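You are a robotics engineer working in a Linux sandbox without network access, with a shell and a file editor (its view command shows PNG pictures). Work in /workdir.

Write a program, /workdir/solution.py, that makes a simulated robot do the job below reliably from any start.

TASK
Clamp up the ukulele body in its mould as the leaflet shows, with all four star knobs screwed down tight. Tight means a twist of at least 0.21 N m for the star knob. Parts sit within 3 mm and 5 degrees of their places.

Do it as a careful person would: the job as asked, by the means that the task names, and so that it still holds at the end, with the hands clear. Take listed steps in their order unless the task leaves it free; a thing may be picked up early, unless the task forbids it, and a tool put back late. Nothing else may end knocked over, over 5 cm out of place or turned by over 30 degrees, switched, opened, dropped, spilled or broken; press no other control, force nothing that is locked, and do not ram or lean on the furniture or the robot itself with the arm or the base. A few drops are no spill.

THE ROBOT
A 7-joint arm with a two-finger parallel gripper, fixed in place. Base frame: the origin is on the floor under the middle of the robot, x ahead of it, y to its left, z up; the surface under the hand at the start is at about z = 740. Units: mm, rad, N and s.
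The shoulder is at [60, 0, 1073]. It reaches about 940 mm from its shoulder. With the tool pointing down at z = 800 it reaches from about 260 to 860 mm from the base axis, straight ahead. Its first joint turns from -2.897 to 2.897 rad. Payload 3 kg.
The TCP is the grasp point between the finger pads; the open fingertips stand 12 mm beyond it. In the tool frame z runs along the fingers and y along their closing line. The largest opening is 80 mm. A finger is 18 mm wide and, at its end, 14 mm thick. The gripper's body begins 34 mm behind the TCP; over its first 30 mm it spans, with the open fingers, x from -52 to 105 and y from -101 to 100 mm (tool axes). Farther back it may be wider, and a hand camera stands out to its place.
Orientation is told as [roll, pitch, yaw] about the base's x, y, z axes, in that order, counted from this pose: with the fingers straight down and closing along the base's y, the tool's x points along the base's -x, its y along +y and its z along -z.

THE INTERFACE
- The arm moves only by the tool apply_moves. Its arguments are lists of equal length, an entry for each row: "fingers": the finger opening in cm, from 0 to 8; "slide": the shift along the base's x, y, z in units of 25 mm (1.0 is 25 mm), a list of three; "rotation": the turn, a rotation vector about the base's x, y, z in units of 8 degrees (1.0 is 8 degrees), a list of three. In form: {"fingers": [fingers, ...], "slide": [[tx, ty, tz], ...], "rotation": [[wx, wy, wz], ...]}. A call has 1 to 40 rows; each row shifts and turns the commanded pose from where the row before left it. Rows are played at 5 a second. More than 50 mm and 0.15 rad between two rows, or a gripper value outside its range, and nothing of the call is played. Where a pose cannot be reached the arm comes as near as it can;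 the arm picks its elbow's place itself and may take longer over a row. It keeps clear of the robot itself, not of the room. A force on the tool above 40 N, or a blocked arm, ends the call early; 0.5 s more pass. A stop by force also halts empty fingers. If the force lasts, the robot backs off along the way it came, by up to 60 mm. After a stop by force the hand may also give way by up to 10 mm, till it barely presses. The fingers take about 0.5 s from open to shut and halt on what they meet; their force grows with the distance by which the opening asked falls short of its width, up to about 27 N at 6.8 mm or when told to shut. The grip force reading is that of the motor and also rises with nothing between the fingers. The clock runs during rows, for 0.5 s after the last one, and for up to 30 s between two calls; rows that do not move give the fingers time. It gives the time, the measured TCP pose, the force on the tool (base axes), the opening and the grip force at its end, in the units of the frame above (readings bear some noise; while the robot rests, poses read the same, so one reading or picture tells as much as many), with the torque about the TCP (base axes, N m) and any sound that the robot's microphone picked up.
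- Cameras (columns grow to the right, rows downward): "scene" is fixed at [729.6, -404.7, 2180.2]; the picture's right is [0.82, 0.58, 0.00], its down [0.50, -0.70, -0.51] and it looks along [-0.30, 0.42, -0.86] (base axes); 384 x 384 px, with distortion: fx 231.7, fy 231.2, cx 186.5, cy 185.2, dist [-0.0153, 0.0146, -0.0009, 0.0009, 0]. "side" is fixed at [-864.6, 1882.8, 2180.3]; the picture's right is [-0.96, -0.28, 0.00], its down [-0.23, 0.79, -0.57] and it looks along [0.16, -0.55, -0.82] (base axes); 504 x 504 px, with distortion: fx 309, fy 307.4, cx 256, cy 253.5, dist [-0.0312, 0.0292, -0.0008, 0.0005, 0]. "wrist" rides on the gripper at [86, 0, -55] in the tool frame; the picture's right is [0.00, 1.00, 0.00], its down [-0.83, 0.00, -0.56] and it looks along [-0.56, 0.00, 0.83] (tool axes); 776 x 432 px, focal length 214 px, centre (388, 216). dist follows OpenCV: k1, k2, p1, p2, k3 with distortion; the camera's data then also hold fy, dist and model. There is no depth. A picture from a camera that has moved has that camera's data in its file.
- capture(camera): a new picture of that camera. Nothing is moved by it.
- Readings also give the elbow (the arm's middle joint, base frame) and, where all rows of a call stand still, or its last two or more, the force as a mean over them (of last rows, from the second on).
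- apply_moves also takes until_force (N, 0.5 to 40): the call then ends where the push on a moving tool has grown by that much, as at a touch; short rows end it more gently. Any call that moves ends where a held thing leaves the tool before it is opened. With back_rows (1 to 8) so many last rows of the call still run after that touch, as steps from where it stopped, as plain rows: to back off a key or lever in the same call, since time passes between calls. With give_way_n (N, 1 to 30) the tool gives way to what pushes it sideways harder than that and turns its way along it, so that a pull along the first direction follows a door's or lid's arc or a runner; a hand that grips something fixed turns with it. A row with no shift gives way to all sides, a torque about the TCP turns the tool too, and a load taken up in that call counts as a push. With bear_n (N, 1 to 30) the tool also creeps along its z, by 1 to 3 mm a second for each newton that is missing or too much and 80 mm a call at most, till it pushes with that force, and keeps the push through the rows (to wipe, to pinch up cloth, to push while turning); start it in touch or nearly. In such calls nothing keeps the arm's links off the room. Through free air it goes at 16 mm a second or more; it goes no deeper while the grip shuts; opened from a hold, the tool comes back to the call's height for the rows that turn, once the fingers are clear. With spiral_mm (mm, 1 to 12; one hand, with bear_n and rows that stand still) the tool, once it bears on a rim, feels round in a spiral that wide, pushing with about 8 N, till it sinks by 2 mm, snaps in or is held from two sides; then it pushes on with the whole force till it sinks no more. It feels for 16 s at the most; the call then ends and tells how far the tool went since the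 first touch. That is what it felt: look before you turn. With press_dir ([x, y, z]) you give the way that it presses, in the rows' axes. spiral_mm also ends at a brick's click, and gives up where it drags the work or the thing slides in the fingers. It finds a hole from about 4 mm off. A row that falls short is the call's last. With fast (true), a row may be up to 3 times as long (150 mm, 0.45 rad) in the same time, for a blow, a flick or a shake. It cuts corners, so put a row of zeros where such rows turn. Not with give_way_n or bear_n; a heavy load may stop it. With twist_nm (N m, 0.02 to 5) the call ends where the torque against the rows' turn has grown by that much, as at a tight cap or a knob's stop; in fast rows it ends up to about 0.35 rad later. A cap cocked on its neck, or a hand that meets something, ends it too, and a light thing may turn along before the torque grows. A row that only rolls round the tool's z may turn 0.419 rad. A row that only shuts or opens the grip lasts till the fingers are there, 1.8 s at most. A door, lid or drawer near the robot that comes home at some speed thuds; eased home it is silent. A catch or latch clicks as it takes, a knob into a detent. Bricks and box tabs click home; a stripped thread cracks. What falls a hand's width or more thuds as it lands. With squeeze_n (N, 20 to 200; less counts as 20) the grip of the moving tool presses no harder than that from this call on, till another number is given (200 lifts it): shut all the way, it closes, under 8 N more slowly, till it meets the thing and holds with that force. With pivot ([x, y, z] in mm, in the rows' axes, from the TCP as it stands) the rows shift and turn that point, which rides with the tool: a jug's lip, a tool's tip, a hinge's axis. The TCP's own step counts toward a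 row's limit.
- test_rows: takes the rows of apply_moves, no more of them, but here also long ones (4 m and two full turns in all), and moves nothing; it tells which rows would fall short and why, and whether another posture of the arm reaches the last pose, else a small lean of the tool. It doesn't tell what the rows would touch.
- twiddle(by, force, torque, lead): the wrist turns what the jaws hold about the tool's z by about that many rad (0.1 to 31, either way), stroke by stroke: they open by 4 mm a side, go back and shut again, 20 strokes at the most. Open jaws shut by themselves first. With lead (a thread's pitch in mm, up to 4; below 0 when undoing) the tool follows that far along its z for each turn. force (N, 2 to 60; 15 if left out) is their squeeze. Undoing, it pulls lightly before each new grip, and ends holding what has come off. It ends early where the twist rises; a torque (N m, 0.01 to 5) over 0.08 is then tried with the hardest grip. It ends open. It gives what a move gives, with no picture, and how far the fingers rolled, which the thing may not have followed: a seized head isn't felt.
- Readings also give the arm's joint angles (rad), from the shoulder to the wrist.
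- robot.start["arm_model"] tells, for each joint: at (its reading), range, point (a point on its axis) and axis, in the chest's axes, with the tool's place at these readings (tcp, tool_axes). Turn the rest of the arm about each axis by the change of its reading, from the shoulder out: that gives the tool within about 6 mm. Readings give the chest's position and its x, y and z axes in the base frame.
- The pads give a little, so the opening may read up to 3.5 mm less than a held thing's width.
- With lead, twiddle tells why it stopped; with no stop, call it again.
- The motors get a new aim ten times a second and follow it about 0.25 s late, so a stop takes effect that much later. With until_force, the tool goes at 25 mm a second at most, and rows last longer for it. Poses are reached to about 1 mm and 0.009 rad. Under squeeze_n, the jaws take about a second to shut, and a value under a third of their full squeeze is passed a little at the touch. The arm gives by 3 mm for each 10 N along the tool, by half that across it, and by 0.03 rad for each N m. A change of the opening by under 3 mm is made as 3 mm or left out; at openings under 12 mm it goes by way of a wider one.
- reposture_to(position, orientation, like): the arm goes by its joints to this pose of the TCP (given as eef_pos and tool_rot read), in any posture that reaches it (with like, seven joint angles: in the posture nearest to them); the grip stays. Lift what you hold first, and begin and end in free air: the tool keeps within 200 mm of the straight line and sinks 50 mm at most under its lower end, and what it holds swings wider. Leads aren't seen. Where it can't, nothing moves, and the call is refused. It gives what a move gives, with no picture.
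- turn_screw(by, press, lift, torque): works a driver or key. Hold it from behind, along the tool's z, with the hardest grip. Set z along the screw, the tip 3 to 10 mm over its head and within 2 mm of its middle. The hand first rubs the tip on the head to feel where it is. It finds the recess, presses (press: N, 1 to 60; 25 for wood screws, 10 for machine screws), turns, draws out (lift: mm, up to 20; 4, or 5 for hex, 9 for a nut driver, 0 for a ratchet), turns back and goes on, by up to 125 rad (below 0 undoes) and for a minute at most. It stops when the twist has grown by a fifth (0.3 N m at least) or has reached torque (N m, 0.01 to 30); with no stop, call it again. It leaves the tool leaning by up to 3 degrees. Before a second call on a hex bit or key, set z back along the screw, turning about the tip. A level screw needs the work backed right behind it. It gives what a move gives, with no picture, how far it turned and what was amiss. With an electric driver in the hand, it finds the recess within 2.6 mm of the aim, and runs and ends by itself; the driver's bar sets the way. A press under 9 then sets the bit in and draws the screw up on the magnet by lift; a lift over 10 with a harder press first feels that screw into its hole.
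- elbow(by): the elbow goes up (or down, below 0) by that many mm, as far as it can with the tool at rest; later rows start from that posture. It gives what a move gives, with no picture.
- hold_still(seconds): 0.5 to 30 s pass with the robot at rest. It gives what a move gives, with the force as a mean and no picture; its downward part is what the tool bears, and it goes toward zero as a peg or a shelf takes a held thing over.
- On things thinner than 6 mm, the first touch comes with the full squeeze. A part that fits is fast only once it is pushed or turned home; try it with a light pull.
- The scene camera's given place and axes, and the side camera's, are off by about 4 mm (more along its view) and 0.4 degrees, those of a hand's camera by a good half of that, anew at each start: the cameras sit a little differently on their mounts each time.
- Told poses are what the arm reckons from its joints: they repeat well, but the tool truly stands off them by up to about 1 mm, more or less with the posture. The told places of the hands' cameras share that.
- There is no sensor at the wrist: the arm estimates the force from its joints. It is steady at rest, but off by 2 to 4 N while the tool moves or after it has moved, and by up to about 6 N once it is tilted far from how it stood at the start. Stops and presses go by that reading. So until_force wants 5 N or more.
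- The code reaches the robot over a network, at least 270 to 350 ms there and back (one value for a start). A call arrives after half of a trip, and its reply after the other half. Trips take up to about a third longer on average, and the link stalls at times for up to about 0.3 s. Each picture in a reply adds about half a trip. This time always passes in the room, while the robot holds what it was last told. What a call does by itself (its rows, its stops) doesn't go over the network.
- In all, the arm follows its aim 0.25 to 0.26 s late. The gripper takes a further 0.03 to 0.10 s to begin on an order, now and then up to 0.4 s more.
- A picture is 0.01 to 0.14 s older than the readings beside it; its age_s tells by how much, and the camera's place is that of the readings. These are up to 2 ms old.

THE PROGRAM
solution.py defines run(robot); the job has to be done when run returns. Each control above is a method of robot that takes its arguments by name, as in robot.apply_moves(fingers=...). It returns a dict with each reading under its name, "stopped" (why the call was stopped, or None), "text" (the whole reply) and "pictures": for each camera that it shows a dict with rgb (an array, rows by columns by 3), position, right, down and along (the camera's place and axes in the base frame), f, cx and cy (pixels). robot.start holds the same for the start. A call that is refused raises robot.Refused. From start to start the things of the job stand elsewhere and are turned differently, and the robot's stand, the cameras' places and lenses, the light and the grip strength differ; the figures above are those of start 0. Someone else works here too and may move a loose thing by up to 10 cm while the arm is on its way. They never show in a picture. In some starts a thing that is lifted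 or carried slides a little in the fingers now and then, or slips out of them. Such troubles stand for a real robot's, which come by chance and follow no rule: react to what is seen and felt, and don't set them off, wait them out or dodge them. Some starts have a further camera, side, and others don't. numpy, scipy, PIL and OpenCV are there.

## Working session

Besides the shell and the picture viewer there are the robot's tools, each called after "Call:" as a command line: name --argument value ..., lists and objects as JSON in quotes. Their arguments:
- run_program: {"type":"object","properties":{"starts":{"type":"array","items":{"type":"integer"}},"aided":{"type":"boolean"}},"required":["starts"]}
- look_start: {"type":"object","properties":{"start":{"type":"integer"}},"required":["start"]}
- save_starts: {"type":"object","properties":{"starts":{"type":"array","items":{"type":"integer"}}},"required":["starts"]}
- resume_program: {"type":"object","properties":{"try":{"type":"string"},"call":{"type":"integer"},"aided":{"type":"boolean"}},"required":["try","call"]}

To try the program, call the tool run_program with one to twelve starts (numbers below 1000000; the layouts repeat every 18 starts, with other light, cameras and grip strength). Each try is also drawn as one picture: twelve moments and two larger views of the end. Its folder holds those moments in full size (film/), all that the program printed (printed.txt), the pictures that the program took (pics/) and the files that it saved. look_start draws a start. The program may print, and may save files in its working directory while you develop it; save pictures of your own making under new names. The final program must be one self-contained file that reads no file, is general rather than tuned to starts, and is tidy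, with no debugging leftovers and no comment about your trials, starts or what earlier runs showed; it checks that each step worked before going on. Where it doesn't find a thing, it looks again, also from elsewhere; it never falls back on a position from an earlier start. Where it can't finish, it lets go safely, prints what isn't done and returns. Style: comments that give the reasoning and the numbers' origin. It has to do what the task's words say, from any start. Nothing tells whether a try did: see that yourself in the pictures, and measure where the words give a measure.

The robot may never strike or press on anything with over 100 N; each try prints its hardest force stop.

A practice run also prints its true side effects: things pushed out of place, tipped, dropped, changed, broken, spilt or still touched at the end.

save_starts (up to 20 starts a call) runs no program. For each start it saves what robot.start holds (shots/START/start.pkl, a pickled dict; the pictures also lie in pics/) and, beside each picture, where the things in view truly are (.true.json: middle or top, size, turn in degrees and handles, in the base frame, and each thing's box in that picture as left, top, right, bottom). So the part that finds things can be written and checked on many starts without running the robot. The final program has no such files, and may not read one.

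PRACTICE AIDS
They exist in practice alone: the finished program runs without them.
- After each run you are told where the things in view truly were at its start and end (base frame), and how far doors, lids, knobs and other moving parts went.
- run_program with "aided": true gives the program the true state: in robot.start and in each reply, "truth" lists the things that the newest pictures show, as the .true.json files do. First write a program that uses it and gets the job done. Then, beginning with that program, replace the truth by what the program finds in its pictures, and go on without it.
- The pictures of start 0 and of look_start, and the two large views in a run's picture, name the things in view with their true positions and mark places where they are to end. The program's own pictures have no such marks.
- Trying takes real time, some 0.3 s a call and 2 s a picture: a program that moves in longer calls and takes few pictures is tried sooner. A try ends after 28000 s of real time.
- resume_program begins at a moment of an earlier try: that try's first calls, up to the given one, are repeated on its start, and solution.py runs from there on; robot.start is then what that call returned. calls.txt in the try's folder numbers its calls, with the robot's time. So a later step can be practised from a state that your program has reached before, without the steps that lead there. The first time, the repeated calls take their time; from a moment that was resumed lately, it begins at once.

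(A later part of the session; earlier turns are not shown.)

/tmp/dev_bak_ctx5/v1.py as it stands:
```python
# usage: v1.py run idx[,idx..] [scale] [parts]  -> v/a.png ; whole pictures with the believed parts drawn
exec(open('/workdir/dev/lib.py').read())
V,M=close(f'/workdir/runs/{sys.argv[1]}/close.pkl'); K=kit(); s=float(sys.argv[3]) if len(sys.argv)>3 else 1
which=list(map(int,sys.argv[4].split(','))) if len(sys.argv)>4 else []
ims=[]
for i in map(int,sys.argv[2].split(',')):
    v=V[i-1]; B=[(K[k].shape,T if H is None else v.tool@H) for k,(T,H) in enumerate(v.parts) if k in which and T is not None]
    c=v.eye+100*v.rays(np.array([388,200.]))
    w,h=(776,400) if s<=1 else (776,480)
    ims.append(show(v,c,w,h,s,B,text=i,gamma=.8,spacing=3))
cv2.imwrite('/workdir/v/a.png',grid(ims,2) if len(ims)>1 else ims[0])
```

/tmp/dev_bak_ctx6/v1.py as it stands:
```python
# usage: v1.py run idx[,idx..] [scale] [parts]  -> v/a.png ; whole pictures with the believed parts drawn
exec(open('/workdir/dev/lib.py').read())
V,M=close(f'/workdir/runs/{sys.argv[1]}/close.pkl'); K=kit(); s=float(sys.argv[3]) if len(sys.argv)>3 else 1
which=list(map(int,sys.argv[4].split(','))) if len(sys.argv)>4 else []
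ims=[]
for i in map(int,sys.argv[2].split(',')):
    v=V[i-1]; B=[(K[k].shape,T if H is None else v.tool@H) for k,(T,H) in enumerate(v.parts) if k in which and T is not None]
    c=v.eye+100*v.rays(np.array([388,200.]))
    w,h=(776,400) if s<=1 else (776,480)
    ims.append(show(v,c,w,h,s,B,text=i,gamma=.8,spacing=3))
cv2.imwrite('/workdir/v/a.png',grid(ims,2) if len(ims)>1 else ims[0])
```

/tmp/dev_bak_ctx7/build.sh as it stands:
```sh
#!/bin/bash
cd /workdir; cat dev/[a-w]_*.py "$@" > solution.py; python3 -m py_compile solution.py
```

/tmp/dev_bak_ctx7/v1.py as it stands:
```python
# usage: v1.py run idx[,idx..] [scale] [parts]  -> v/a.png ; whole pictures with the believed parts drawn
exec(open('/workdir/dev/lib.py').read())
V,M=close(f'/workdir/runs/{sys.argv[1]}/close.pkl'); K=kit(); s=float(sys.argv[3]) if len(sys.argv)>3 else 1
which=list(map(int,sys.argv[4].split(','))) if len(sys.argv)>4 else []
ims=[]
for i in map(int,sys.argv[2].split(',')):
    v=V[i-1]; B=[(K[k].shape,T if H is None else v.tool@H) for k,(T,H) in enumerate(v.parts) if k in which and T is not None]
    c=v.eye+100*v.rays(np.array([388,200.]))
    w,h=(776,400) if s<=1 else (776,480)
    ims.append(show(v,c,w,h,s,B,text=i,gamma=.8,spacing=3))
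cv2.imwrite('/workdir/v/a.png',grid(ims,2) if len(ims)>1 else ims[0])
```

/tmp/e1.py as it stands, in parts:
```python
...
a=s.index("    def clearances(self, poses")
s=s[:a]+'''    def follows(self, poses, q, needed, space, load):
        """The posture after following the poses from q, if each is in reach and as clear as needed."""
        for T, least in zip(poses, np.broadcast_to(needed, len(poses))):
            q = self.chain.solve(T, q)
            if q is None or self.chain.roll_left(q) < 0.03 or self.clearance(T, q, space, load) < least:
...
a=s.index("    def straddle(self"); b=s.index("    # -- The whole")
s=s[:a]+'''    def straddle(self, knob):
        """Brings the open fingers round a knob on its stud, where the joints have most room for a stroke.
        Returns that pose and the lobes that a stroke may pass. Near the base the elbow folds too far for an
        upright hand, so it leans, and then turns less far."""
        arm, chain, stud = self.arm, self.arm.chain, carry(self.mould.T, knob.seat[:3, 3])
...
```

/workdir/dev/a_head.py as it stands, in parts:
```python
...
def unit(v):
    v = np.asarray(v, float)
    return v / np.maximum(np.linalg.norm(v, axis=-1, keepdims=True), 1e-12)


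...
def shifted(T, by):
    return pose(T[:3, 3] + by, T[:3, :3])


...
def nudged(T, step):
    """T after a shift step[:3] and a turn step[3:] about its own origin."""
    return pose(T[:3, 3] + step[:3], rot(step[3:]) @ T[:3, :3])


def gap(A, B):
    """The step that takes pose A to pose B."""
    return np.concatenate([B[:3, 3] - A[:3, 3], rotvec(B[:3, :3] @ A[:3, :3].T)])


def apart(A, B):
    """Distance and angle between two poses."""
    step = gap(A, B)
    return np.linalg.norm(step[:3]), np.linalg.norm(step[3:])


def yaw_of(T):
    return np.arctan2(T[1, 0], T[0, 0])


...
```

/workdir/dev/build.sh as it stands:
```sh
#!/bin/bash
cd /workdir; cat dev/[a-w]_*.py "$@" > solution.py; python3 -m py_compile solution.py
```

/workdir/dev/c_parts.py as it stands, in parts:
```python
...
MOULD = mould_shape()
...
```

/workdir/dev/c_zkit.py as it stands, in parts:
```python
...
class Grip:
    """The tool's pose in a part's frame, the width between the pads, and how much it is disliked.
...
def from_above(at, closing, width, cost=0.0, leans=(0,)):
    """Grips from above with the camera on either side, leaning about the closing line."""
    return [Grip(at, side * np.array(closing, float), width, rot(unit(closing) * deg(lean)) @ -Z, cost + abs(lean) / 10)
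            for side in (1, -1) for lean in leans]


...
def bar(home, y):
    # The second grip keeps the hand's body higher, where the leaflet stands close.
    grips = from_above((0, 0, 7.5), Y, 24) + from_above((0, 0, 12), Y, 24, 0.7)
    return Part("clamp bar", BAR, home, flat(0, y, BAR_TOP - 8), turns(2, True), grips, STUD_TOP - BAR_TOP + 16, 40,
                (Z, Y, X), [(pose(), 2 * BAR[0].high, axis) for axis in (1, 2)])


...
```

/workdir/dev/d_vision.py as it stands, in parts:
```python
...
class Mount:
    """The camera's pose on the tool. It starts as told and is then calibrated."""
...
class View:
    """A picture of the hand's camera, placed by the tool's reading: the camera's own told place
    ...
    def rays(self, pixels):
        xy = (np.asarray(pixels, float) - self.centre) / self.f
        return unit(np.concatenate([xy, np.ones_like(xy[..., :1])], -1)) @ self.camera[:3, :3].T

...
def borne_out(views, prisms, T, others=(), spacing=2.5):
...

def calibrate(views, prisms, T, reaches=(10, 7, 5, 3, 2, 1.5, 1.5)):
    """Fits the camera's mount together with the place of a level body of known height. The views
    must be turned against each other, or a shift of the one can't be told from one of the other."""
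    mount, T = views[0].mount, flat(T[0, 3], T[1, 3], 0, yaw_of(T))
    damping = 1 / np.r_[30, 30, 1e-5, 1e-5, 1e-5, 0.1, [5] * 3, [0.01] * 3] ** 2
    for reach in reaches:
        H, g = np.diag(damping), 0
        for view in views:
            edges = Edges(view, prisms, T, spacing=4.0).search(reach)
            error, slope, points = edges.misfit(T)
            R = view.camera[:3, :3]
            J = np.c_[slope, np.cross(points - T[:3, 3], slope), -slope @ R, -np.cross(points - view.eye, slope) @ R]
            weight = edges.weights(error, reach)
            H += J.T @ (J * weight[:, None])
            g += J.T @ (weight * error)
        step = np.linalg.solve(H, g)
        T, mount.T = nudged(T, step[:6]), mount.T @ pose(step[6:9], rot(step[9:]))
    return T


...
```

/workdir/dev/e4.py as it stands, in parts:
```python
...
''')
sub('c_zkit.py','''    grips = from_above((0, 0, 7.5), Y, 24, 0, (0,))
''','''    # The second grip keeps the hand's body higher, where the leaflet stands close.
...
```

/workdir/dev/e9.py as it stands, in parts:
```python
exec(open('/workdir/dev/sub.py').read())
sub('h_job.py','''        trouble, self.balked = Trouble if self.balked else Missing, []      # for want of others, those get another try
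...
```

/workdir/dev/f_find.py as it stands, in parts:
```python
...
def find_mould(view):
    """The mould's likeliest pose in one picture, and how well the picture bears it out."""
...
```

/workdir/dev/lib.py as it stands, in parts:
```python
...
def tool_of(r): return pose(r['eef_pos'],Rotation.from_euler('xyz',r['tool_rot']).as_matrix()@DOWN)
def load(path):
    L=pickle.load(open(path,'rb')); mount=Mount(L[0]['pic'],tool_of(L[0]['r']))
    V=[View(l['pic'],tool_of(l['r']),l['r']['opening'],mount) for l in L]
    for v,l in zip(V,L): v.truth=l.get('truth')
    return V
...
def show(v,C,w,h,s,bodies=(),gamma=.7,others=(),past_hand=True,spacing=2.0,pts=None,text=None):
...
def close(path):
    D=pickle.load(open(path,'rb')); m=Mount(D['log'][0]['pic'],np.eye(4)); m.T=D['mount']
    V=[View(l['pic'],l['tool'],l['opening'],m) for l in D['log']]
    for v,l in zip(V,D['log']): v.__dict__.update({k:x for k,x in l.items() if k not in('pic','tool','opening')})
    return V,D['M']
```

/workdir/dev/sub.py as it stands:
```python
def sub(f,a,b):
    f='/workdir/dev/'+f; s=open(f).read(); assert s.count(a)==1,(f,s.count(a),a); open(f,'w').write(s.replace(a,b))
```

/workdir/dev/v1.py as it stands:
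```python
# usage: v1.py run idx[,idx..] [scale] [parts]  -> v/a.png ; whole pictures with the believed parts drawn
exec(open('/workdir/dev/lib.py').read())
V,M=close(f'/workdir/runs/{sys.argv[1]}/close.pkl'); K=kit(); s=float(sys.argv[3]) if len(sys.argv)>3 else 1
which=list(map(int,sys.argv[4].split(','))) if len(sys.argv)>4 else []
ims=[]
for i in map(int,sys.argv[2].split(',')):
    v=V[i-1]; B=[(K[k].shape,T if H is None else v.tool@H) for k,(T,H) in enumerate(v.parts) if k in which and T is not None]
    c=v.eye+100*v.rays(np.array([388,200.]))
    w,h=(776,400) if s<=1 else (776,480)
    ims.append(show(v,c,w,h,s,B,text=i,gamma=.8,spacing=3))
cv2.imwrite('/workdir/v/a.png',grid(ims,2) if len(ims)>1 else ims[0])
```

```bash
cd /workdir; sed -n 140,174p runs/032_start43/log.txt | cut -c1-190; python3 dev/v1.py 032_start43 78,79,82,85,89,91 1 10
```

```text
[66 c302 442s]   held [-0.4  -0.31 -0.11] [ 0.9  -0.29  1.38] 0.88 35.3
[66 c302 442s]   mould [-0.02  0.08 -0.18] [ 0.16  0.03 -0.07] 0.85
[67 c306 446s]   held [ 0.19 -0.11  0.38] [-0.08 -1.69  0.22] 0.9 35.3
[67 c306 446s]   enter 0 None [-0.1 -1.2  1.5] heights -7.73 1.2 [ 0.49  0.67  7.33  1.55 -0.37 -0.07]
[68 c312 458s]   held [-0.09  0.01 -0.05] [0.   0.31 0.11] 0.94 35.3
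[68 c312 458s]   enter 1.0 None [ 0.3 -0.9 -0.6] heights -5.16 -3.05 [ 0.69 -0.57  6.49 -0.2   0.36 -0.02]
[68 c313 460s]   down None [ 0.2 -0.3 -0.4] [ 0.83 -0.43  0.29 -0.2   0.36 -0.02]
[69 c317 462s]   refit soundboard [ 0.91  0.19 -0.04 -0.02  0.01  0.01] 0.96
[69 c317 462s]   refit soundboard [ 0.06 -0.07 -0.34  0.34 -0.06  0.02] 0.96
[69 c317 462s] == soundboard 0.96 0.96 [ 0.91  0.19 -0.04 -0.02  0.01  0.01] [ 0.95  0.21 -0.05 -0.06  0.06  0.  ]
[69 c317 464s] plan clamp bar stops 0 cost 2.43 grip [ 0.  0. 12.] [-0. -1. -0.] tilt [0. 0.]
[70 c320 466s]   refit clamp bar [ 0.38  0.29 -0.53  0.17  0.19  0.02] 0.97
[70 c323 467s]   gripped 23.4 [-0.3 -0.1 -0.1] [-0.03  0.02 -0.37  0.08 -0.03  0.26]
[71 c328 473s]   held [-0.08 -0.09 -0.36] [-0.11  0.52  0.  ] 0.92 23.4
[71 c328 473s]   mould [ 0.1  -0.12  0.02] [ 0.04  0.04 -0.02] 0.92
[72 c332 476s]   held [ 0.03  0.03 -0.04] [ 0.04 -0.   -0.02] 0.95 23.4
[72 c332 476s]   enter 0 None [ 0.1  0.  -1.1] heights -4.84 -4.11 [ 0.3   0.17 26.63  0.02  0.18  0.02]
[72 c333 477s]   down None [-0.2  0.3 -0.5] [ 0.38 -0.04 -0.17  0.02  0.12  0.02]
[73 c337 478s]   refit clamp bar [-0.24  0.17 -0.66  0.03 -0.03 -0.11] 0.92
[73 c337 479s]   refit clamp bar [-0.13  0.27 -2.15  0.55 -0.69 -0.07] 0.94
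[73 c337 479s] == clamp bar 0.92 0.94 [-0.24  0.17 -0.66  0.03 -0.03 -0.11] [ 0.17  0.51 -2.32  0.47 -0.59 -0.06]
[73 c337 490s] plan clamp bar stops anyhow cost 7.24 grip [-0.16  1.47  5.82] [ 0.08  0.96 -0.25] tilt [15. 15.]
[74 c340 494s]   refit clamp bar [ 0.35  0.54 -0.78  0.35  0.1   0.11] 0.94
[74 c343 496s]   gripped 25.7 [ 1.3 -0.4  2.9] [ 0.04  0.79  1.97 -0.2  -0.27  0.1 ]
[75 c349 502s]   set down None [ 0.4 -1.1  1.3] [-0.2  -0.34  0.4   0.    0.   -0.03]
[76 c353 506s]   refit clamp bar [ 1.75  3.26 -1.36  0.25 -0.12 -4.8 ] 0.95
[76 c353 506s] plan clamp bar stops 0 cost 2.37 grip [ 0.  0. 12.] [0. 1. 0.] tilt [0. 0.]
[77 c356 507s]   refit clamp bar [-0.23 -0.52 -0.79  0.04  0.01  0.02] 0.96
[77 c359 508s]   gripped 23.4 [ 1.4 -0.2  0.6] [-0.29 -0.21 -0.01 -0.31  0.23 -0.06]
[78 c363 512s]   held [-0.03 -0.07 -0.39] [-0.09  0.15  0.11] 0.95 23.4
[78 c363 512s]   mould [-0.01 -0.05  0.2 ] [ 0.08  0.03 -0.01] 0.94
[78 c365 513s]    STOP apply_moves stopped in row 2: the force on the tool changed by as much as was asked; the commanded pose now lies on the row's line, as far along as the tool got [376.4
[79 c367 516s]   held [-1.27  0.01 -0.18] [0.03 0.44 0.12] 0.95 23.4
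[79 c367 516s]   enter 0 stopped in row 2:  [ 0.2 -0.7  0.2] heights -1.54 -0.11 [ 1.39 -0.1  30.28  0.1   0.34 -0.06]
[80 c373 529s]   held [-1.49 -0.02 -0.13] [-0.04  0.56 -0.14] 0.96 23.4
```

View /workdir/v/a.png

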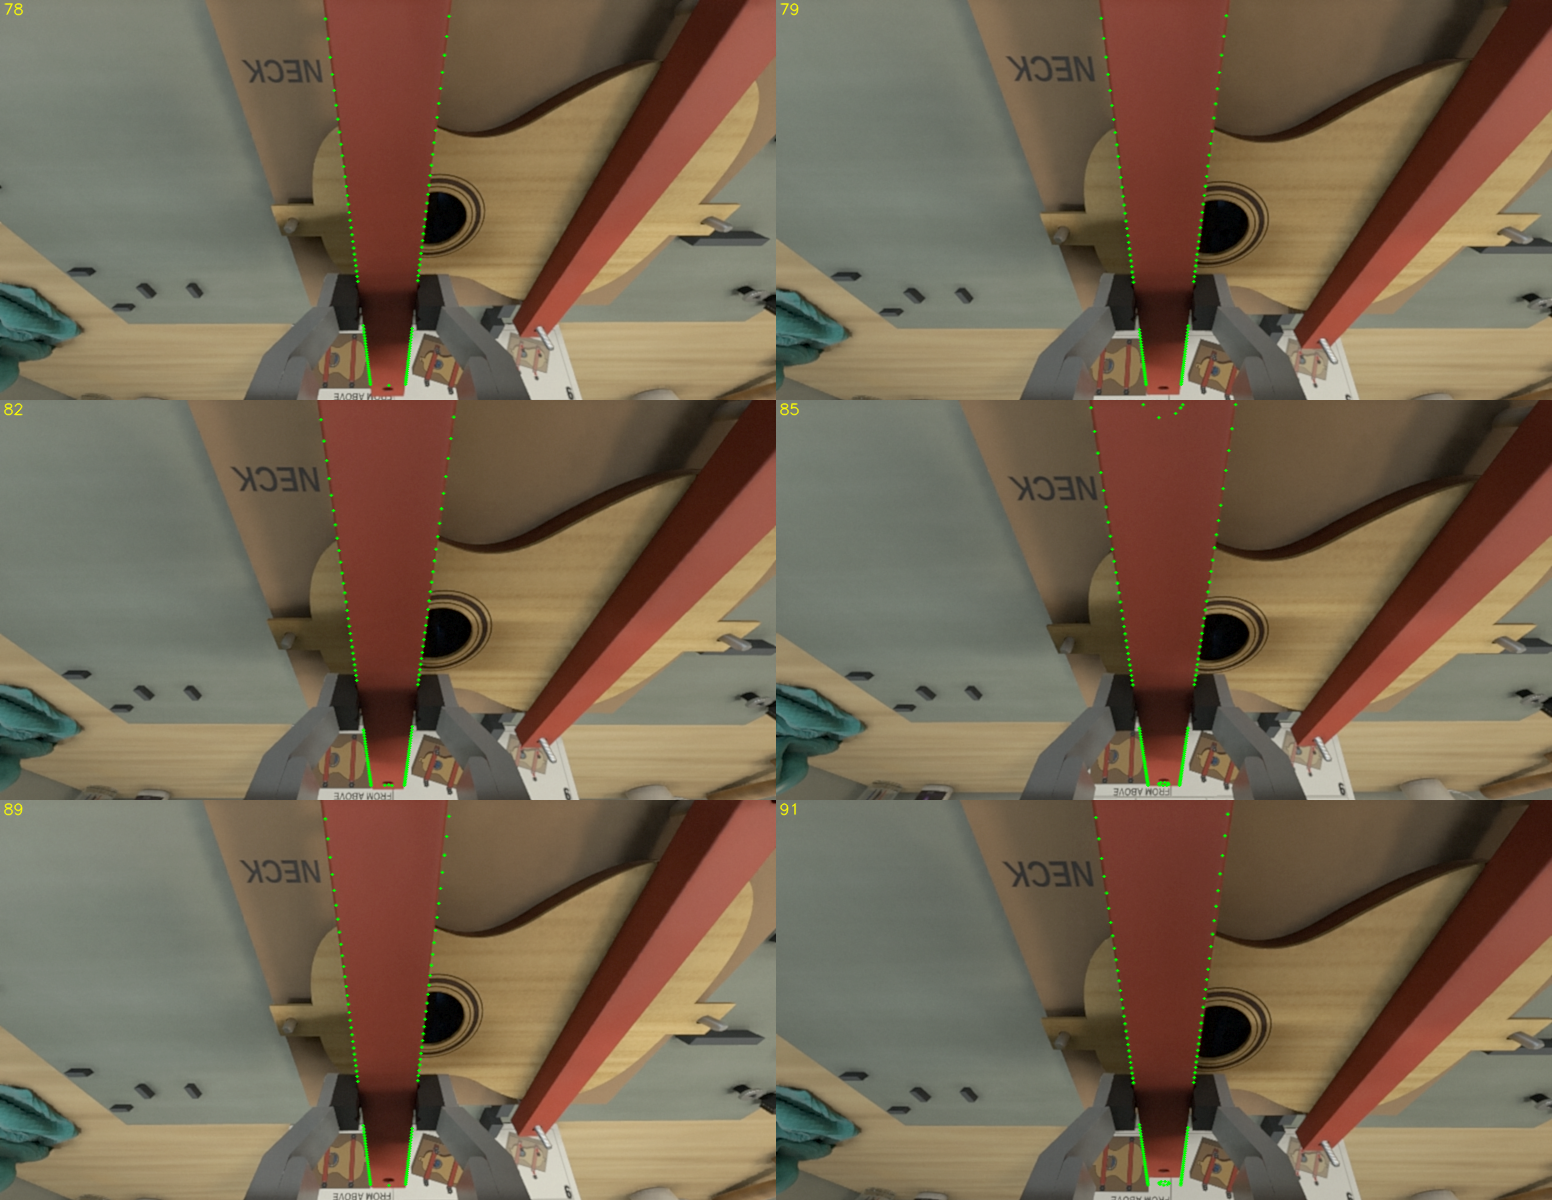

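```bash
cd /workdir; cat > /tmp/e.py <<'P'
exec(open('dev/sub.py').read())
sub('c_zkit.py','''    # The second grip keeps the hand's body higher, where the leaflet stands close.
    grips = from_above((0, 0, 7.5), Y, 24) + from_above((0, 0, 12), Y, 24, 0.7)
''','''    # Held 10 mm off its middle, so that the camera sees the nearer hole: nothing else tells how it sits
    # lengthwise. The second grip keeps the hand's body higher, where the leaflet stands close.
    grips = [Grip((-10, 0, z), Y, 24, cost=cost) for z, cost in ((7.5, 0), (12, 0.7))]
''')
P
python3 /tmp/e.py; cat dev/a_head.py dev/b_shape.py; ls shots | tr '\n' ' '
```

```text
import functools
import itertools

import cv2
import numpy as np
from scipy.interpolate import CubicSpline
from scipy.spatial import KDTree
from scipy.spatial.distance import cdist
from scipy.spatial.transform import Rotation

# ----------------------------------------------------------------------------
# Poses: 4 x 4 matrices, mm and rad
# ----------------------------------------------------------------------------
X, Y, Z = np.eye(3)
DOWN = np.diag([-1.0, 1.0, -1.0])       # the tool's axes when tool_rot reads zero
CORNERS = np.array(list(itertools.product((False, True), repeat=3)))
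deg = np.radians


def unit(v):
    v = np.asarray(v, float)
    return v / np.maximum(np.linalg.norm(v, axis=-1, keepdims=True), 1e-12)


def rot(vector):
    return Rotation.from_rotvec(vector).as_matrix()


def rotvec(R):
    axis, cosine = np.array([R[2, 1] - R[1, 2], R[0, 2] - R[2, 0], R[1, 0] - R[0, 1]]) / 2, (R.trace() - 1) / 2
    sine = np.sqrt(axis @ axis) + 1e-15
    # The short cut saves much time in planning, but loses its digits near half a turn.
    return axis * np.arctan2(sine, cosine) / sine if cosine > -0.9 else Rotation.from_matrix(R).as_rotvec()


def squared(axes):
    """The rotation nearest to three rounded axes."""
    u, _, vt = np.linalg.svd(axes)
    return u @ vt


def pose(p=(0, 0, 0), R=None):
    T = np.eye(4)
    T[:3, 3] = p
    if R is not None:
        T[:3, :3] = R
    return T


def flat(x, y, z, yaw=0.0):
    return pose((x, y, z), rot(Z * yaw))


def inv(T):
    return pose(-T[:3, :3].T @ T[:3, 3], T[:3, :3].T)


def carry(T, points):
    return np.asarray(points, float) @ T[:3, :3].T + T[:3, 3]


def shifted(T, by):
    return pose(T[:3, 3] + by, T[:3, :3])


def raised(T, by):
    return shifted(T, Z * by)


def nudged(T, step):
    """T after a shift step[:3] and a turn step[3:] about its own origin."""
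    return pose(T[:3, 3] + step[:3], rot(step[3:]) @ T[:3, :3])


def gap(A, B):
    """The step that takes pose A to pose B."""
    return np.concatenate([B[:3, 3] - A[:3, 3], rotvec(B[:3, :3] @ A[:3, :3].T)])


def apart(A, B):
    """Distance and angle between two poses."""
    step = gap(A, B)
    return np.linalg.norm(step[:3]), np.linalg.norm(step[3:])


def yaw_of(T):
    return np.arctan2(T[1, 0], T[0, 0])


def wrap(angle):
    return (angle + np.pi) % (2 * np.pi) - np.pi


# ----------------------------------------------------------------------------
# Shapes: every thing is a stack of prisms
# ----------------------------------------------------------------------------
def circle(x, y, diameter, n=16):
    a = np.arange(n) * 2 * np.pi / n
    return np.c_[x + diameter / 2 * np.cos(a), y + diameter / 2 * np.sin(a)]


def rectangle(x0, x1, y0, y1):
    return np.array([[x0, y0], [x1, y0], [x1, y1], [x0, y1]], float)


def anticlockwise(ring):
    ring = np.asarray(ring, float)
    nxt = np.roll(ring, -1, 0)
    return ring if np.sum(ring[:, 0] * nxt[:, 1] - ring[:, 1] * nxt[:, 0]) > 0 else ring[::-1]


class Prism:
    """An outline with holes, drawn up from z0 to z1. `lines` names the edges worth
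    looking for in a picture: t(op), b(ottom), u(pright)."""

    def __init__(self, outline, z0, z1, holes=(), lines="tbu"):
        rings = [anticlockwise(outline)] + [anticlockwise(h)[::-1] for h in holes]
        self.z0, self.z1, self.lines = z0, z1, lines
        self.a = np.vstack(rings)
        self.d = np.vstack([np.roll(r, -1, 0) - r for r in rings])
        self.length = np.linalg.norm(self.d, axis=1)
        self.normal = unit(self.d[:, ::-1] * [1, -1])
        first = np.cumsum([0] + [len(r) for r in rings])
        self.before = np.concatenate([np.roll(np.arange(len(r)), 1) + k for r, k in zip(rings, first)])
        self.sharp = np.sum(self.normal * self.normal[self.before], 1) < np.cos(deg(50))
        self.low, self.high = np.r_[self.a.min(0), z0], np.r_[self.a.max(0), z1]
        self.middle = (self.low + self.high) / 2

    def along_outline(self, spacing):
        ends = np.cumsum(self.length)
        count = max(4, int(ends[-1] / spacing))
        s = (np.arange(count) + 0.5) * ends[-1] / count
        k = np.searchsorted(ends, s)
        return self.a[k] + self.d[k] * (1 - (ends[k] - s) / self.length[k])[:, None], k

    def edges(self, eye, spacing):
        """Points on the edges that face the eye, their directions, the way out of the
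        body at each, and whether it lies on the contour (only one of its faces shows)."""
        facing = np.sum((eye[:2] - self.a) * self.normal, 1) > 0
        xy, k = self.along_outline(spacing)
        rows = [np.zeros((0, 10))]
        for letter, z, up in (("t", self.z1, 1), ("b", self.z0, -1)):
            if letter in self.lines:
                cap = (eye[2] - z) * up > 0
                one = np.ones(len(k))
                row = np.c_[xy, z * one, unit(self.d[k]), 0 * one, self.normal[k], up * one, facing[k] != cap]
                rows.append(row[facing[k] | cap])
        if "u" in self.lines:
            contour = facing != facing[self.before]
            count = max(2, int((self.z1 - self.z0) / spacing))
            z = self.z0 + (np.arange(count) + 0.5) / count * (self.z1 - self.z0)
            for i in np.flatnonzero(contour | (facing & self.sharp)):
                out = unit(self.normal[i] + self.normal[self.before[i]])
                row = np.tile(np.r_[self.a[i], 0, Z, out, 0, contour[i]], (count, 1))
                row[:, 2] = z
                rows.append(row)
        return np.vstack(rows)

    def covers(self, xy):
        """Which points lie within the outline (even-odd rule)."""
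        dy = xy[:, None, 1] - self.a[:, 1]
        across = (dy < 0) != (dy < self.d[:, 1])
        slope = self.d[:, 0] / np.where(self.d[:, 1] == 0, 1, self.d[:, 1])
        return np.sum(across & (xy[:, None, 0] < self.a[:, 0] + dy * slope), 1) % 2 == 1

    def depths(self, points):
        """How deep in the prism those of the points lie that are in it."""
        points = points[np.all((points > self.low) & (points < self.high), 1)]
        points = points[self.covers(points[:, :2])]
        away = points[:, None, :2] - self.a
        along = np.clip(np.sum(away * self.d, 2) / self.length ** 2, 0, 1)
        sideways = np.linalg.norm(away - along[..., None] * self.d, axis=2).min(1)
        return np.min([sideways, points[:, 2] - self.z0, self.z1 - points[:, 2]], 0)

    def hides(self, points, eye):
        """Which points the prism hides from the eye."""
        ray = eye - points
        ray[np.abs(ray) < 1e-9] = 1e-9
        t0, t1 = (self.low - points) / ray, (self.high - points) / ray
        enter, leave = np.minimum(t0, t1).max(1), np.maximum(t0, t1).min(1)
        hidden = np.zeros(len(points), bool)
        near = np.flatnonzero((leave > np.maximum(enter, 0)) & (enter < 1))
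        if len(near):
            p, r = points[near], ray[near]
            wx, wy = self.a[:, 0] - p[:, :1], self.a[:, 1] - p[:, 1:2]
            det = r[:, :1] * self.d[:, 1] - r[:, 1:2] * self.d[:, 0] + 1e-12
            t = (wx * self.d[:, 1] - wy * self.d[:, 0]) / det
            s = (wx * r[:, 1:2] - wy * r[:, :1]) / det
            z = p[:, 2:] + t * r[:, 2:]
            wall = (t > 0) & (t < 1) & (s >= 0) & (s <= 1) & (z > self.z0) & (z < self.z1)
            middle = (np.maximum(enter[near], 0) + np.minimum(leave[near], 1)) / 2
            hidden[near] = wall.any(1) | self.covers((p + r * middle[:, None])[:, :2])
        return hidden

    def skin(self, spacing=10.0):
        """Points all over the prism, by default closer together than a fingertip is wide."""
        xy = np.vstack([self.along_outline(min(spacing, 4))[0], self.a[self.sharp]])
        heights = np.linspace(self.z0, self.z1, int((self.z1 - self.z0) / spacing) + 2)
        cell = min(spacing, 7)
        grid = np.mgrid[self.low[0]:self.high[0]:cell, self.low[1]:self.high[1]:cell].reshape(2, -1).T
        layers = [(xy, z) for z in heights] + [(grid[self.covers(grid)], z) for z in (self.z0, self.z1)]
        return np.vstack([np.c_[xy, np.full(len(xy), z)] for xy, z in layers])


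def box(x0, x1, y0, y1, z0, z1, **more):
    return Prism(rectangle(x0, x1, y0, y1), z0, z1, **more)


def brick(dx, dy, dz, **more):
    return box(-dx / 2, dx / 2, -dy / 2, dy / 2, -dz / 2, dz / 2, **more)


def hidden_by(bodies, points, eye):
    """Which points any of the (prisms, pose) pairs hides from the eye."""
    hidden = np.zeros(len(points), bool)
    for prisms, T in bodies:
        back = inv(T)
        local, local_eye = carry(back, points), carry(back, eye)
        for prism in prisms:
            hidden |= prism.hides(local, local_eye)
    return hidden


class Thing:
    """A shape and the pose at which it was last seen or left (None where that isn't known).
    `screen` is the shape with which it hides other things; it is `done` when it is in its final place."""

    def __init__(self, name, shape, T=None, screen=None, done=False):
        self.name, self.shape, self.T, self.done = name, shape, T, done
        self.screen = shape if screen is None else screen
        self.skin = np.vstack([prism.skin() for prism in shape])
        self.low, self.high = self.skin.min(0), self.skin.max(0)

    def bottom(self, T):
        return carry(T, self.skin)[:, 2].min()


0 1 10 11 12 13 14 15 16 17 18 19 2 20 21 22 23 24 25 26 27 28 29 3 30 31 32 33 34 35 4 5 6 7 8 9 
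```

Call:
save_starts --starts '[48]'

```text
shots/48: start.pkl, pics/000_scene.true.json, pics/000_wrist.true.json, pics/000_side.true.json
```

```bash
cd /workdir; cat > dev/t53.py <<'P'
exec(open('/workdir/dev/lib.py').read())
S=pickle.load(open('/workdir/shots/48/start.pkl','rb')); tool=tool_of(S); m=Mount(S['pictures']['wrist'],tool); m0=m.T.copy()
v0=View(S['pictures']['wrist'],tool,80,m)
T,sh=find_mould(v0); print(T[:3,3],np.degrees(yaw_of(T)),sh)
V,M=close('/workdir/runs/032_start48/close.pkl'); mf=V[0].mount.T.copy(); print('final mount',gap(m0,mf)*DEG, M[:3,3])
for reaches in [(10,7,5,3,2,1.5,1.5),(14,10,10,7,7,5,5,3,2,1.5,1.5),(10,10,7,7,5,5,3,3,2,1.5,1.5),(20,14,10,7,5,3,2,1.5,1.5)]:
    V[0].mount.T=m0.copy(); t=time.time()
    M1=calibrate(V[:8],MOULD,T,reaches); print(reaches,M1[:3,3],borne_out(V[:8],MOULD,M1),gap(mf,V[0].mount.T)*DEG,time.time()-t)
cv2.imwrite('/workdir/v/a.png',show(v0,v0.eye+100*v0.rays(np.array([388,216.])),776,432,1,[(MOULD,T)],spacing=6))
P
python3 dev/t53.py
```

```text
[420.71 -32.09  -0.34] 0.017950246768381313 0.9698340874811463
final mount [-4.76  1.89  1.7  -0.05 -0.5  -0.  ] [427.66 -29.98   0.  ]
(10, 7, 5, 3, 2, 1.5, 1.5) [423.95 -31.43  -0.  ] 0.5978536114795611 [ 3.69 -1.39  0.35  0.01 -0.03 -0.03] 0.35900425910949707
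(14, 10, 10, 7, 7, 5, 5, 3, 2, 1.5, 1.5) [427.51 -30.07   0.  ] 0.954578934446354 [-0.02 -0.19 -0.07 -0.01  0.02 -0.07] 0.6222569942474365
(10, 10, 7, 7, 5, 5, 3, 3, 2, 1.5, 1.5) [427.51 -30.07   0.  ] 0.954824453719617 [-0.02 -0.19 -0.06 -0.01  0.02 -0.07] 0.6141986846923828
(20, 14, 10, 7, 5, 3, 2, 1.5, 1.5) [427.51 -30.07   0.  ] 0.9543334151730911 [-0.02 -0.19 -0.07 -0.01  0.02 -0.07] 0.5561034679412842
```

```bash
cd /workdir; cat > dev/t54.py <<'P'
exec(open('/workdir/dev/lib.py').read())
rng=np.random.default_rng(0)
for r in sorted(glob.glob('/workdir/runs/03[02]_*/close.pkl'))+sorted(glob.glob('/workdir/runs/029_*/close.pkl')):
    V,M=close(r)
    if V[0].call>5: continue
    mf=V[0].mount.T.copy(); n=8 if '032' in r else 6
    out=[]
    for reaches in [(10,7,5,3,2,1.5,1.5),(14,10,10,7,7,5,5,3,3,2,1.5,1.5),(20,14,14,10,10,7,7,5,5,3,3,2,1.5,1.5)]:
        ok=0; rng=np.random.default_rng(1)
        for k in range(8):
            d=np.r_[unit(rng.normal(size=3))*7,rng.normal(size=3)*.007]
            V[0].mount.T=nudged(mf,d); e=(V[0].tool[:3,:3]@d[:3])*[1,1,0]+rng.normal(size=3)*[2,2,0]
            M1=calibrate(V[:n],MOULD,shifted(M,e),reaches); ok+=apart(M1,M)[0]<.6
        out.append(ok)
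    print(r[14:27],out)
P
python3 dev/t54.py
```

```text
032_start36/c [np.int64(4), np.int64(8), np.int64(8)]
032_start39/c [np.int64(3), np.int64(8), np.int64(8)]
032_start43/c [np.int64(4), np.int64(8), np.int64(8)]
032_start48/c [np.int64(4), np.int64(7), np.int64(8)]
029_start13/c [np.int64(4), np.int64(8), np.int64(8)]
029_start7/cl [np.int64(4), np.int64(8), np.int64(8)]
```

```bash
cd /workdir; cat > /tmp/e.py <<'P'
exec(open('dev/sub.py').read())
sub('d_vision.py','reaches=(10, 7, 5, 3, 2, 1.5, 1.5)):','reaches=(20, 14, 14, 10, 10, 7, 7, 5, 5, 3, 3, 2, 1.5, 1.5)):')
P
python3 /tmp/e.py; dev/build.sh dev/x4.py; cp -r dev /tmp/dev_bak_ctx8
```

```text
(no output)
```

Call:
run_program --starts '[54,57,37,38,40,41]'

```text
start 54: the program ran to its end; ended at 2318 s after 1071 calls; force stops 0; side effects: none; picture: runs/034_start54/film.png
truly, at the start (base frame, mm): bent side middle [427.0, -322.0, 778.0], turned 180.0 degrees; bent side middle [427.0, -208.0, 778.0], turned 180.0 degrees; neck block middle [712.0, -249.0, 751.0], turned -167.0 degrees; tail block middle [705.0, -140.0, 747.0], turned -85.0 degrees; waist spreader middle [692.0, -382.0, 749.0], turned -101.0 degrees; medium brace middle [575.0, -408.0, 766.0], turned -90.0 degrees; short brace middle [575.0, -325.0, 766.0], turned 0.0 degrees; long brace middle [395.0, -408.0, 766.0], turned -90.0 degrees; soundboard middle [460.0, 288.0, 768.0], turned 0.0 degrees; clamp bar middle [585.0, 20.0, 787.0], turned 0.0 degrees; clamp bar middle [637.0, 20.0, 787.0], turned 0.0 degrees; thick washer middle [370.0, 402.0, 764.0], turned -90.0 degrees; thick washer middle [440.0, 402.0, 764.0], turned -90.0 degrees; thick washer middle [510.0, 402.0, 764.0], turned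 -90.0 degrees; thick washer middle [580.0, 402.0, 764.0], turned -90.0 degrees; star knob middle [292.0, 440.0, 762.0], turned 130.0 degrees
truly, at the end (base frame, mm): bent side middle [470.0, 20.0, 787.0], turned -90.0 degrees; bent side middle [385.0, 20.0, 787.0], turned -90.0 degrees; neck block middle [427.0, -80.0, 787.0], turned 89.0 degrees; tail block middle [428.0, 125.0, 787.0], turned -90.0 degrees; waist spreader middle [427.0, -6.0, 774.0], turned 90.0 degrees; medium brace middle [428.0, -60.0, 806.0], turned -90.0 degrees; short brace middle [428.0, 12.0, 806.0], turned -90.0 degrees; long brace middle [428.0, 75.0, 806.0], turned -90.0 degrees; soundboard middle [428.0, 20.0, 813.0], turned -90.0 degrees; clamp bar middle [428.0, 77.0, 822.0], turned -91.0 degrees; clamp bar middle [428.0, -53.0, 822.0], turned -90.0 degrees; thick washer middle [531.0, 76.0, 832.0], turned -120.0 degrees; thick washer middle [325.0, 77.0, 832.0], turned -111.0 degrees; star knob middle [325.0, 77.0, 843.0], turned 11.0 degrees; star knob middle [530.0, -54.0, 843.0], turned -19.0 degrees; star knob middle [324.0, -53.0, 843.0], turned 0.0 degrees
done

start 57: the program ran to its end; ended at 2094 s after 983 calls; force stops 1, the hardest at 40 N; side effects: none; picture: runs/034_start57/film.png
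truly, at the start (base frame, mm): bent side middle [427.0, -272.0, 778.0], turned 180.0 degrees; bent side middle [427.0, -158.0, 778.0], turned 180.0 degrees; neck block middle [619.0, -172.0, 778.0], turned 18.0 degrees; tail block middle [707.0, -181.0, 747.0], turned 43.0 degrees; waist spreader middle [656.0, -278.0, 765.0], turned -34.0 degrees; medium brace middle [575.0, -358.0, 766.0], turned -90.0 degrees; short brace middle [575.0, -275.0, 766.0], turned 0.0 degrees; long brace middle [395.0, -358.0, 766.0], turned -90.0 degrees; soundboard middle [460.0, 338.0, 768.0], turned 0.0 degrees; clamp bar middle [585.0, 70.0, 787.0], turned 0.0 degrees; clamp bar middle [637.0, 70.0, 787.0], turned 0.0 degrees; thick washer middle [370.0, 452.0, 764.0], turned -90.0 degrees; thick washer middle [440.0, 452.0, 764.0], turned -90.0 degrees; thick washer middle [510.0, 452.0, 764.0], turned -90.0 degrees; thick washer middle [580.0, 452.0, 764.0], turned -90.0 degrees; star knob middle [422.0, 525.0, 762.0], turned -37.0 degrees
truly, at the end (base frame, mm): bent side middle [470.0, 70.0, 787.0], turned -90.0 degrees; bent side middle [385.0, 70.0, 787.0], turned -90.0 degrees; neck block middle [428.0, -30.0, 787.0], turned 91.0 degrees; tail block middle [427.0, 174.0, 787.0], turned -90.0 degrees; waist spreader middle [428.0, 43.0, 774.0], turned -90.0 degrees; medium brace middle [428.0, -10.0, 806.0], turned -90.0 degrees; short brace middle [427.0, 62.0, 806.0], turned -90.0 degrees; long brace middle [427.0, 124.0, 806.0], turned -90.0 degrees; soundboard middle [427.0, 70.0, 813.0], turned -90.0 degrees; clamp bar middle [428.0, 126.0, 822.0], turned -91.0 degrees; clamp bar middle [428.0, -3.0, 822.0], turned -90.0 degrees; thick washer middle [530.0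, 126.0, 831.0], turned 119.0 degrees; thick washer middle [325.0, -3.0, 831.0], turned -120.0 degrees; star knob middle [324.0, -4.0, 842.0], turned -122.0 degrees; star knob middle [530.0, 126.0, 842.0], turned 92.0 degrees; star knob middle [530.0, -4.0, 842.0], turned -1.0 degrees
done

start 37: the program ran to its end; ended at 1690 s after 848 calls; force stops 1, the hardest at 40 N; side effects: none; picture: runs/034_start37/film.png
truly, at the start (base frame, mm): bent side middle [565.0, 109.0, 778.0], turned -135.0 degrees; bent side middle [484.0, 190.0, 778.0], turned -135.0 degrees; neck block middle [612.0, 376.0, 778.0], turned -139.0 degrees; tail block middle [745.0, 305.0, 747.0], turned -64.0 degrees; waist spreader middle [652.0, 283.0, 765.0], turned 32.0 degrees; medium brace middle [730.0, 153.0, 766.0], turned -45.0 degrees; short brace middle [672.0, 212.0, 766.0], turned 45.0 degrees; long brace middle [603.0, 26.0, 766.0], turned -45.0 degrees; soundboard middle [157.0, 564.0, 768.0], turned 45.0 degrees; clamp bar middle [435.0, 463.0, 787.0], turned 45.0 degrees; clamp bar middle [472.0, 500.0, 787.0], turned 45.0 degrees; star knob middle [162.0, 822.0, 762.0], turned 58.0 degrees; star knob middle [28.0, 724.0, 752.0], turned 129.0 degrees; star knob middle [114.0, 779.0, 762.0], turned -17.0 degrees; body mould middle [324.0, 352.0, 800.0], turned -45.0 degrees; mould workboard middle [357.0, 385.0, 759.0], turned -45.0 degrees
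truly, at the end (base frame, mm): bent side middle [353.0, 382.0, 787.0], turned -45.0 degrees; bent side middle [294.0, 322.0, 787.0], turned -45.0 degrees; neck block middle [395.0, 281.0, 787.0], turned -44.0 degrees; tail block middle [250.0, 426.0, 787.0], turned 136.0 degrees; waist spreader middle [343.0, 333.0, 774.0], turned -45.0 degrees; medium brace middle [381.0, 295.0, 806.0], turned -45.0 degrees; soundboard middle [324.0, 352.0, 813.0], turned -45.0 degrees; clamp bar middle [284.0, 391.0, 822.0], turned -45.0 degrees; clamp bar middle [376.0, 299.0, 822.0], turned -45.0 degrees; thick washer middle [356.0, 464.0, 832.0], turned -140.0 degrees; thick washer middle [211.0, 318.0, 832.0], turned -135.0 degrees; thick washer middle [303.0, 227.0, 832.0], turned -136.0 degrees; star knob middle [449.0, 373.0, 843.0], turned 2.0 degrees; star knob middle [357.0, 464.0, 843.0], turned 157.0 degrees; star knob middle [303.0, 227.0, 843.0], turned 71.0 degrees; star knob middle [211.0, 318.0, 843.0], turned -49.0 degrees
truly, parts that move: care kit box right side turns from 90 (shut) to 0 (open) degrees: 0 at the start, 0 to 0 on the way, 0 at the end
done

start 38: the program ran to its end; ended at 1734 s after 863 calls; force stops 1, the hardest at 40 N; side effects: none; picture: runs/034_start38/film.png
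truly, at the start (base frame, mm): bent side middle [671.0, 74.0, 778.0], turned -135.0 degrees; bent side middle [590.0, 155.0, 778.0], turned -135.0 degrees; neck block middle [720.0, 284.0, 778.0], turned -101.0 degrees; tail block middle [829.0, 294.0, 765.0], turned 146.0 degrees; waist spreader middle [882.0, 234.0, 749.0], turned 31.0 degrees; medium brace middle [837.0, 118.0, 766.0], turned -45.0 degrees; short brace middle [778.0, 177.0, 766.0], turned 45.0 degrees; long brace middle [709.0, -9.0, 766.0], turned -45.0 degrees; soundboard middle [263.0, 529.0, 768.0], turned 45.0 degrees; clamp bar middle [541.0, 428.0, 787.0], turned 45.0 degrees; clamp bar middle [578.0, 465.0, 787.0], turned 45.0 degrees; thick washer middle [267.0, 694.0, 764.0], turned -45.0 degrees; star knob middle [86.0, 520.0, 762.0], turned 158.0 degrees; star knob middle [226.0, 713.0, 762.0], turned -132.0 degrees; body mould middle [430.0, 317.0, 800.0], turned -45.0 degrees; mould workboard middle [463.0, 350.0, 759.0], turned -45.0 degrees
truly, at the end (base frame, mm): bent side middle [461.0, 346.0, 787.0], turned -45.0 degrees; bent side middle [401.0, 287.0, 787.0], turned -45.0 degrees; neck block middle [502.0, 246.0, 787.0], turned -45.0 degrees; tail block middle [356.0, 391.0, 787.0], turned -45.0 degrees; waist spreader middle [450.0, 299.0, 774.0], turned -45.0 degrees; soundboard middle [431.0, 316.0, 813.0], turned -45.0 degrees; clamp bar middle [392.0, 356.0, 822.0], turned -45.0 degrees; clamp bar middle [483.0, 265.0, 822.0], turned -45.0 degrees; thick washer middle [464.0, 428.0, 832.0], turned -74.0 degrees; thick washer middle [319.0, 283.0, 832.0], turned -74.0 degrees; thick washer middle [410.0, 191.0, 832.0], turned 164.0 degrees; star knob middle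 [410.0, 191.0, 843.0], turned 65.0 degrees; star knob middle [556.0, 337.0, 843.0], turned -1.0 degrees; star knob middle [318.0, 283.0, 843.0], turned -61.0 degrees; star knob middle [464.0, 429.0, 843.0], turned 115.0 degrees; body mould middle [431.0, 317.0, 800.0], turned -45.0 degrees
truly, parts that move: care kit box right side turns from 90 (shut) to 0 (open) degrees: 0 at the start, 0 to 0 on the way, 0 at the end
done

start 40: the program ran to its end; ended at 1908 s after 943 calls; force stops 0; side effects: none; picture: runs/034_start40/film.png
truly, at the start (base frame, mm): bent side middle [577.0, -322.0, 778.0], turned -180.0 degrees; bent side middle [577.0, -207.0, 778.0], turned -180.0 degrees; neck block middle [839.0, -258.0, 765.0], turned -161.0 degrees; tail block middle [831.0, -329.0, 765.0], turned 160.0 degrees; waist spreader middle [776.0, -295.0, 765.0], turned 11.0 degrees; medium brace middle [725.0, -408.0, 766.0], turned -90.0 degrees; short brace middle [725.0, -325.0, 766.0], turned 0.0 degrees; long brace middle [545.0, -408.0, 766.0], turned -90.0 degrees; soundboard middle [610.0, 288.0, 768.0], turned 0.0 degrees; clamp bar middle [735.0, 20.0, 787.0], turned 0.0 degrees; clamp bar middle [787.0, 20.0, 787.0], turned 0.0 degrees; thick washer middle [520.0, 402.0, 764.0], turned -90.0 degrees; thick washer middle [590.0, 402.0, 764.0], turned -90.0 degrees; thick washer middle [660.0, 402.0, 764.0], turned -90.0 degrees; thick washer middle [730.0, 402.0, 764.0], turned -90.0 degrees; star knob middle [506.0, 450.0, 762.0], turned -84.0 degrees
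truly, at the end (base frame, mm): bent side middle [621.0, 20.0, 787.0], turned -90.0 degrees; bent side middle [536.0, 20.0, 787.0], turned -90.0 degrees; neck block middle [579.0, -80.0, 787.0], turned -90.0 degrees; tail block middle [579.0, 124.0, 787.0], turned 90.0 degrees; waist spreader middle [579.0, -6.0, 774.0], turned -90.0 degrees; soundboard middle [579.0, 20.0, 813.0], turned -90.0 degrees; clamp bar middle [579.0, 76.0, 822.0], turned -90.0 degrees; clamp bar middle [579.0, -54.0, 822.0], turned -90.0 degrees; thick washer middle [681.0, 76.0, 832.0], turned 69.0 degrees; thick washer middle [476.0, 75.0, 832.0], turned -115.0 degrees; star knob middle [681.0, 76.0, 843.0], turned -167.0 degrees; star knob middle [476.0, -54.0, 843.0], turned 44.0 degrees; star knob middle [682.0, -54.0, 843.0], turned -87.0 degrees; star knob middle [475.0, 76.0, 843.0], turned 173.0 degrees; body mould middle [578.0, 20.0, 800.0], turned -90.0 degrees; mould workboard middle [625.0, 20.0, 759.0], turned -90.0 degrees
truly, parts that move: care kit box right side turns from 90 (shut) to 0 (open) degrees: 0 at the start, 0 to 0 on the way, 0 at the end
done

start 41: the program ran to its end; ended at 1812 s after 864 calls; force stops 0; side effects: none; picture: runs/034_start41/film.png
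truly, at the start (base frame, mm): bent side middle [601.0, 74.0, 778.0], turned -135.0 degrees; bent side middle [519.0, 155.0, 778.0], turned -135.0 degrees; neck block middle [647.0, 343.0, 778.0], turned 142.0 degrees; tail block middle [809.0, 247.0, 747.0], turned 126.0 degrees; waist spreader middle [749.0, 294.0, 760.0], turned 159.0 degrees; medium brace middle [766.0, 118.0, 766.0], turned -45.0 degrees; short brace middle [707.0, 177.0, 766.0], turned 45.0 degrees; long brace middle [639.0, -9.0, 766.0], turned -45.0 degrees; soundboard middle [192.0, 529.0, 768.0], turned 45.0 degrees; clamp bar middle [470.0, 428.0, 787.0], turned 45.0 degrees; clamp bar middle [507.0, 465.0, 787.0], turned 45.0 degrees; thick washer middle [147.0, 645.0, 764.0], turned -45.0 degrees; thick washer middle [197.0, 694.0, 764.0], turned -45.0 degrees; star knob middle [37.0, 606.0, 762.0], turned -45.0 degrees; star knob middle [117.0, 694.0, 762.0], turned 69.0 degrees; body mould middle [359.0, 317.0, 800.0], turned -45.0 degrees
truly, at the end (base frame, mm): bent side middle [389.0, 347.0, 787.0], turned -45.0 degrees; bent side middle [330.0, 287.0, 787.0], turned -45.0 degrees; neck block middle [430.0, 246.0, 787.0], turned 135.0 degrees; tail block middle [286.0, 391.0, 787.0], turned -44.0 degrees; waist spreader middle [379.0, 298.0, 774.0], turned 135.0 degrees; medium brace middle [416.0, 260.0, 806.0], turned -45.0 degrees; short brace middle [366.0, 312.0, 806.0], turned -45.0 degrees; long brace middle [321.0, 355.0, 806.0], turned -45.0 degrees; soundboard middle [359.0, 317.0, 813.0], turned -45.0 degrees; clamp bar middle [320.0, 357.0, 822.0], turned -45.0 degrees; clamp bar middle [412.0, 265.0, 822.0], turned -45.0 degrees; thick washer middle [392.0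, 430.0, 832.0], turned -135.0 degrees; thick washer middle [339.0, 191.0, 832.0], turned -135.0 degrees; star knob middle [339.0, 192.0, 843.0], turned -50.0 degrees; star knob middle [247.0, 283.0, 843.0], turned -128.0 degrees; star knob middle [393.0, 429.0, 843.0], turned 73.0 degrees
done
```

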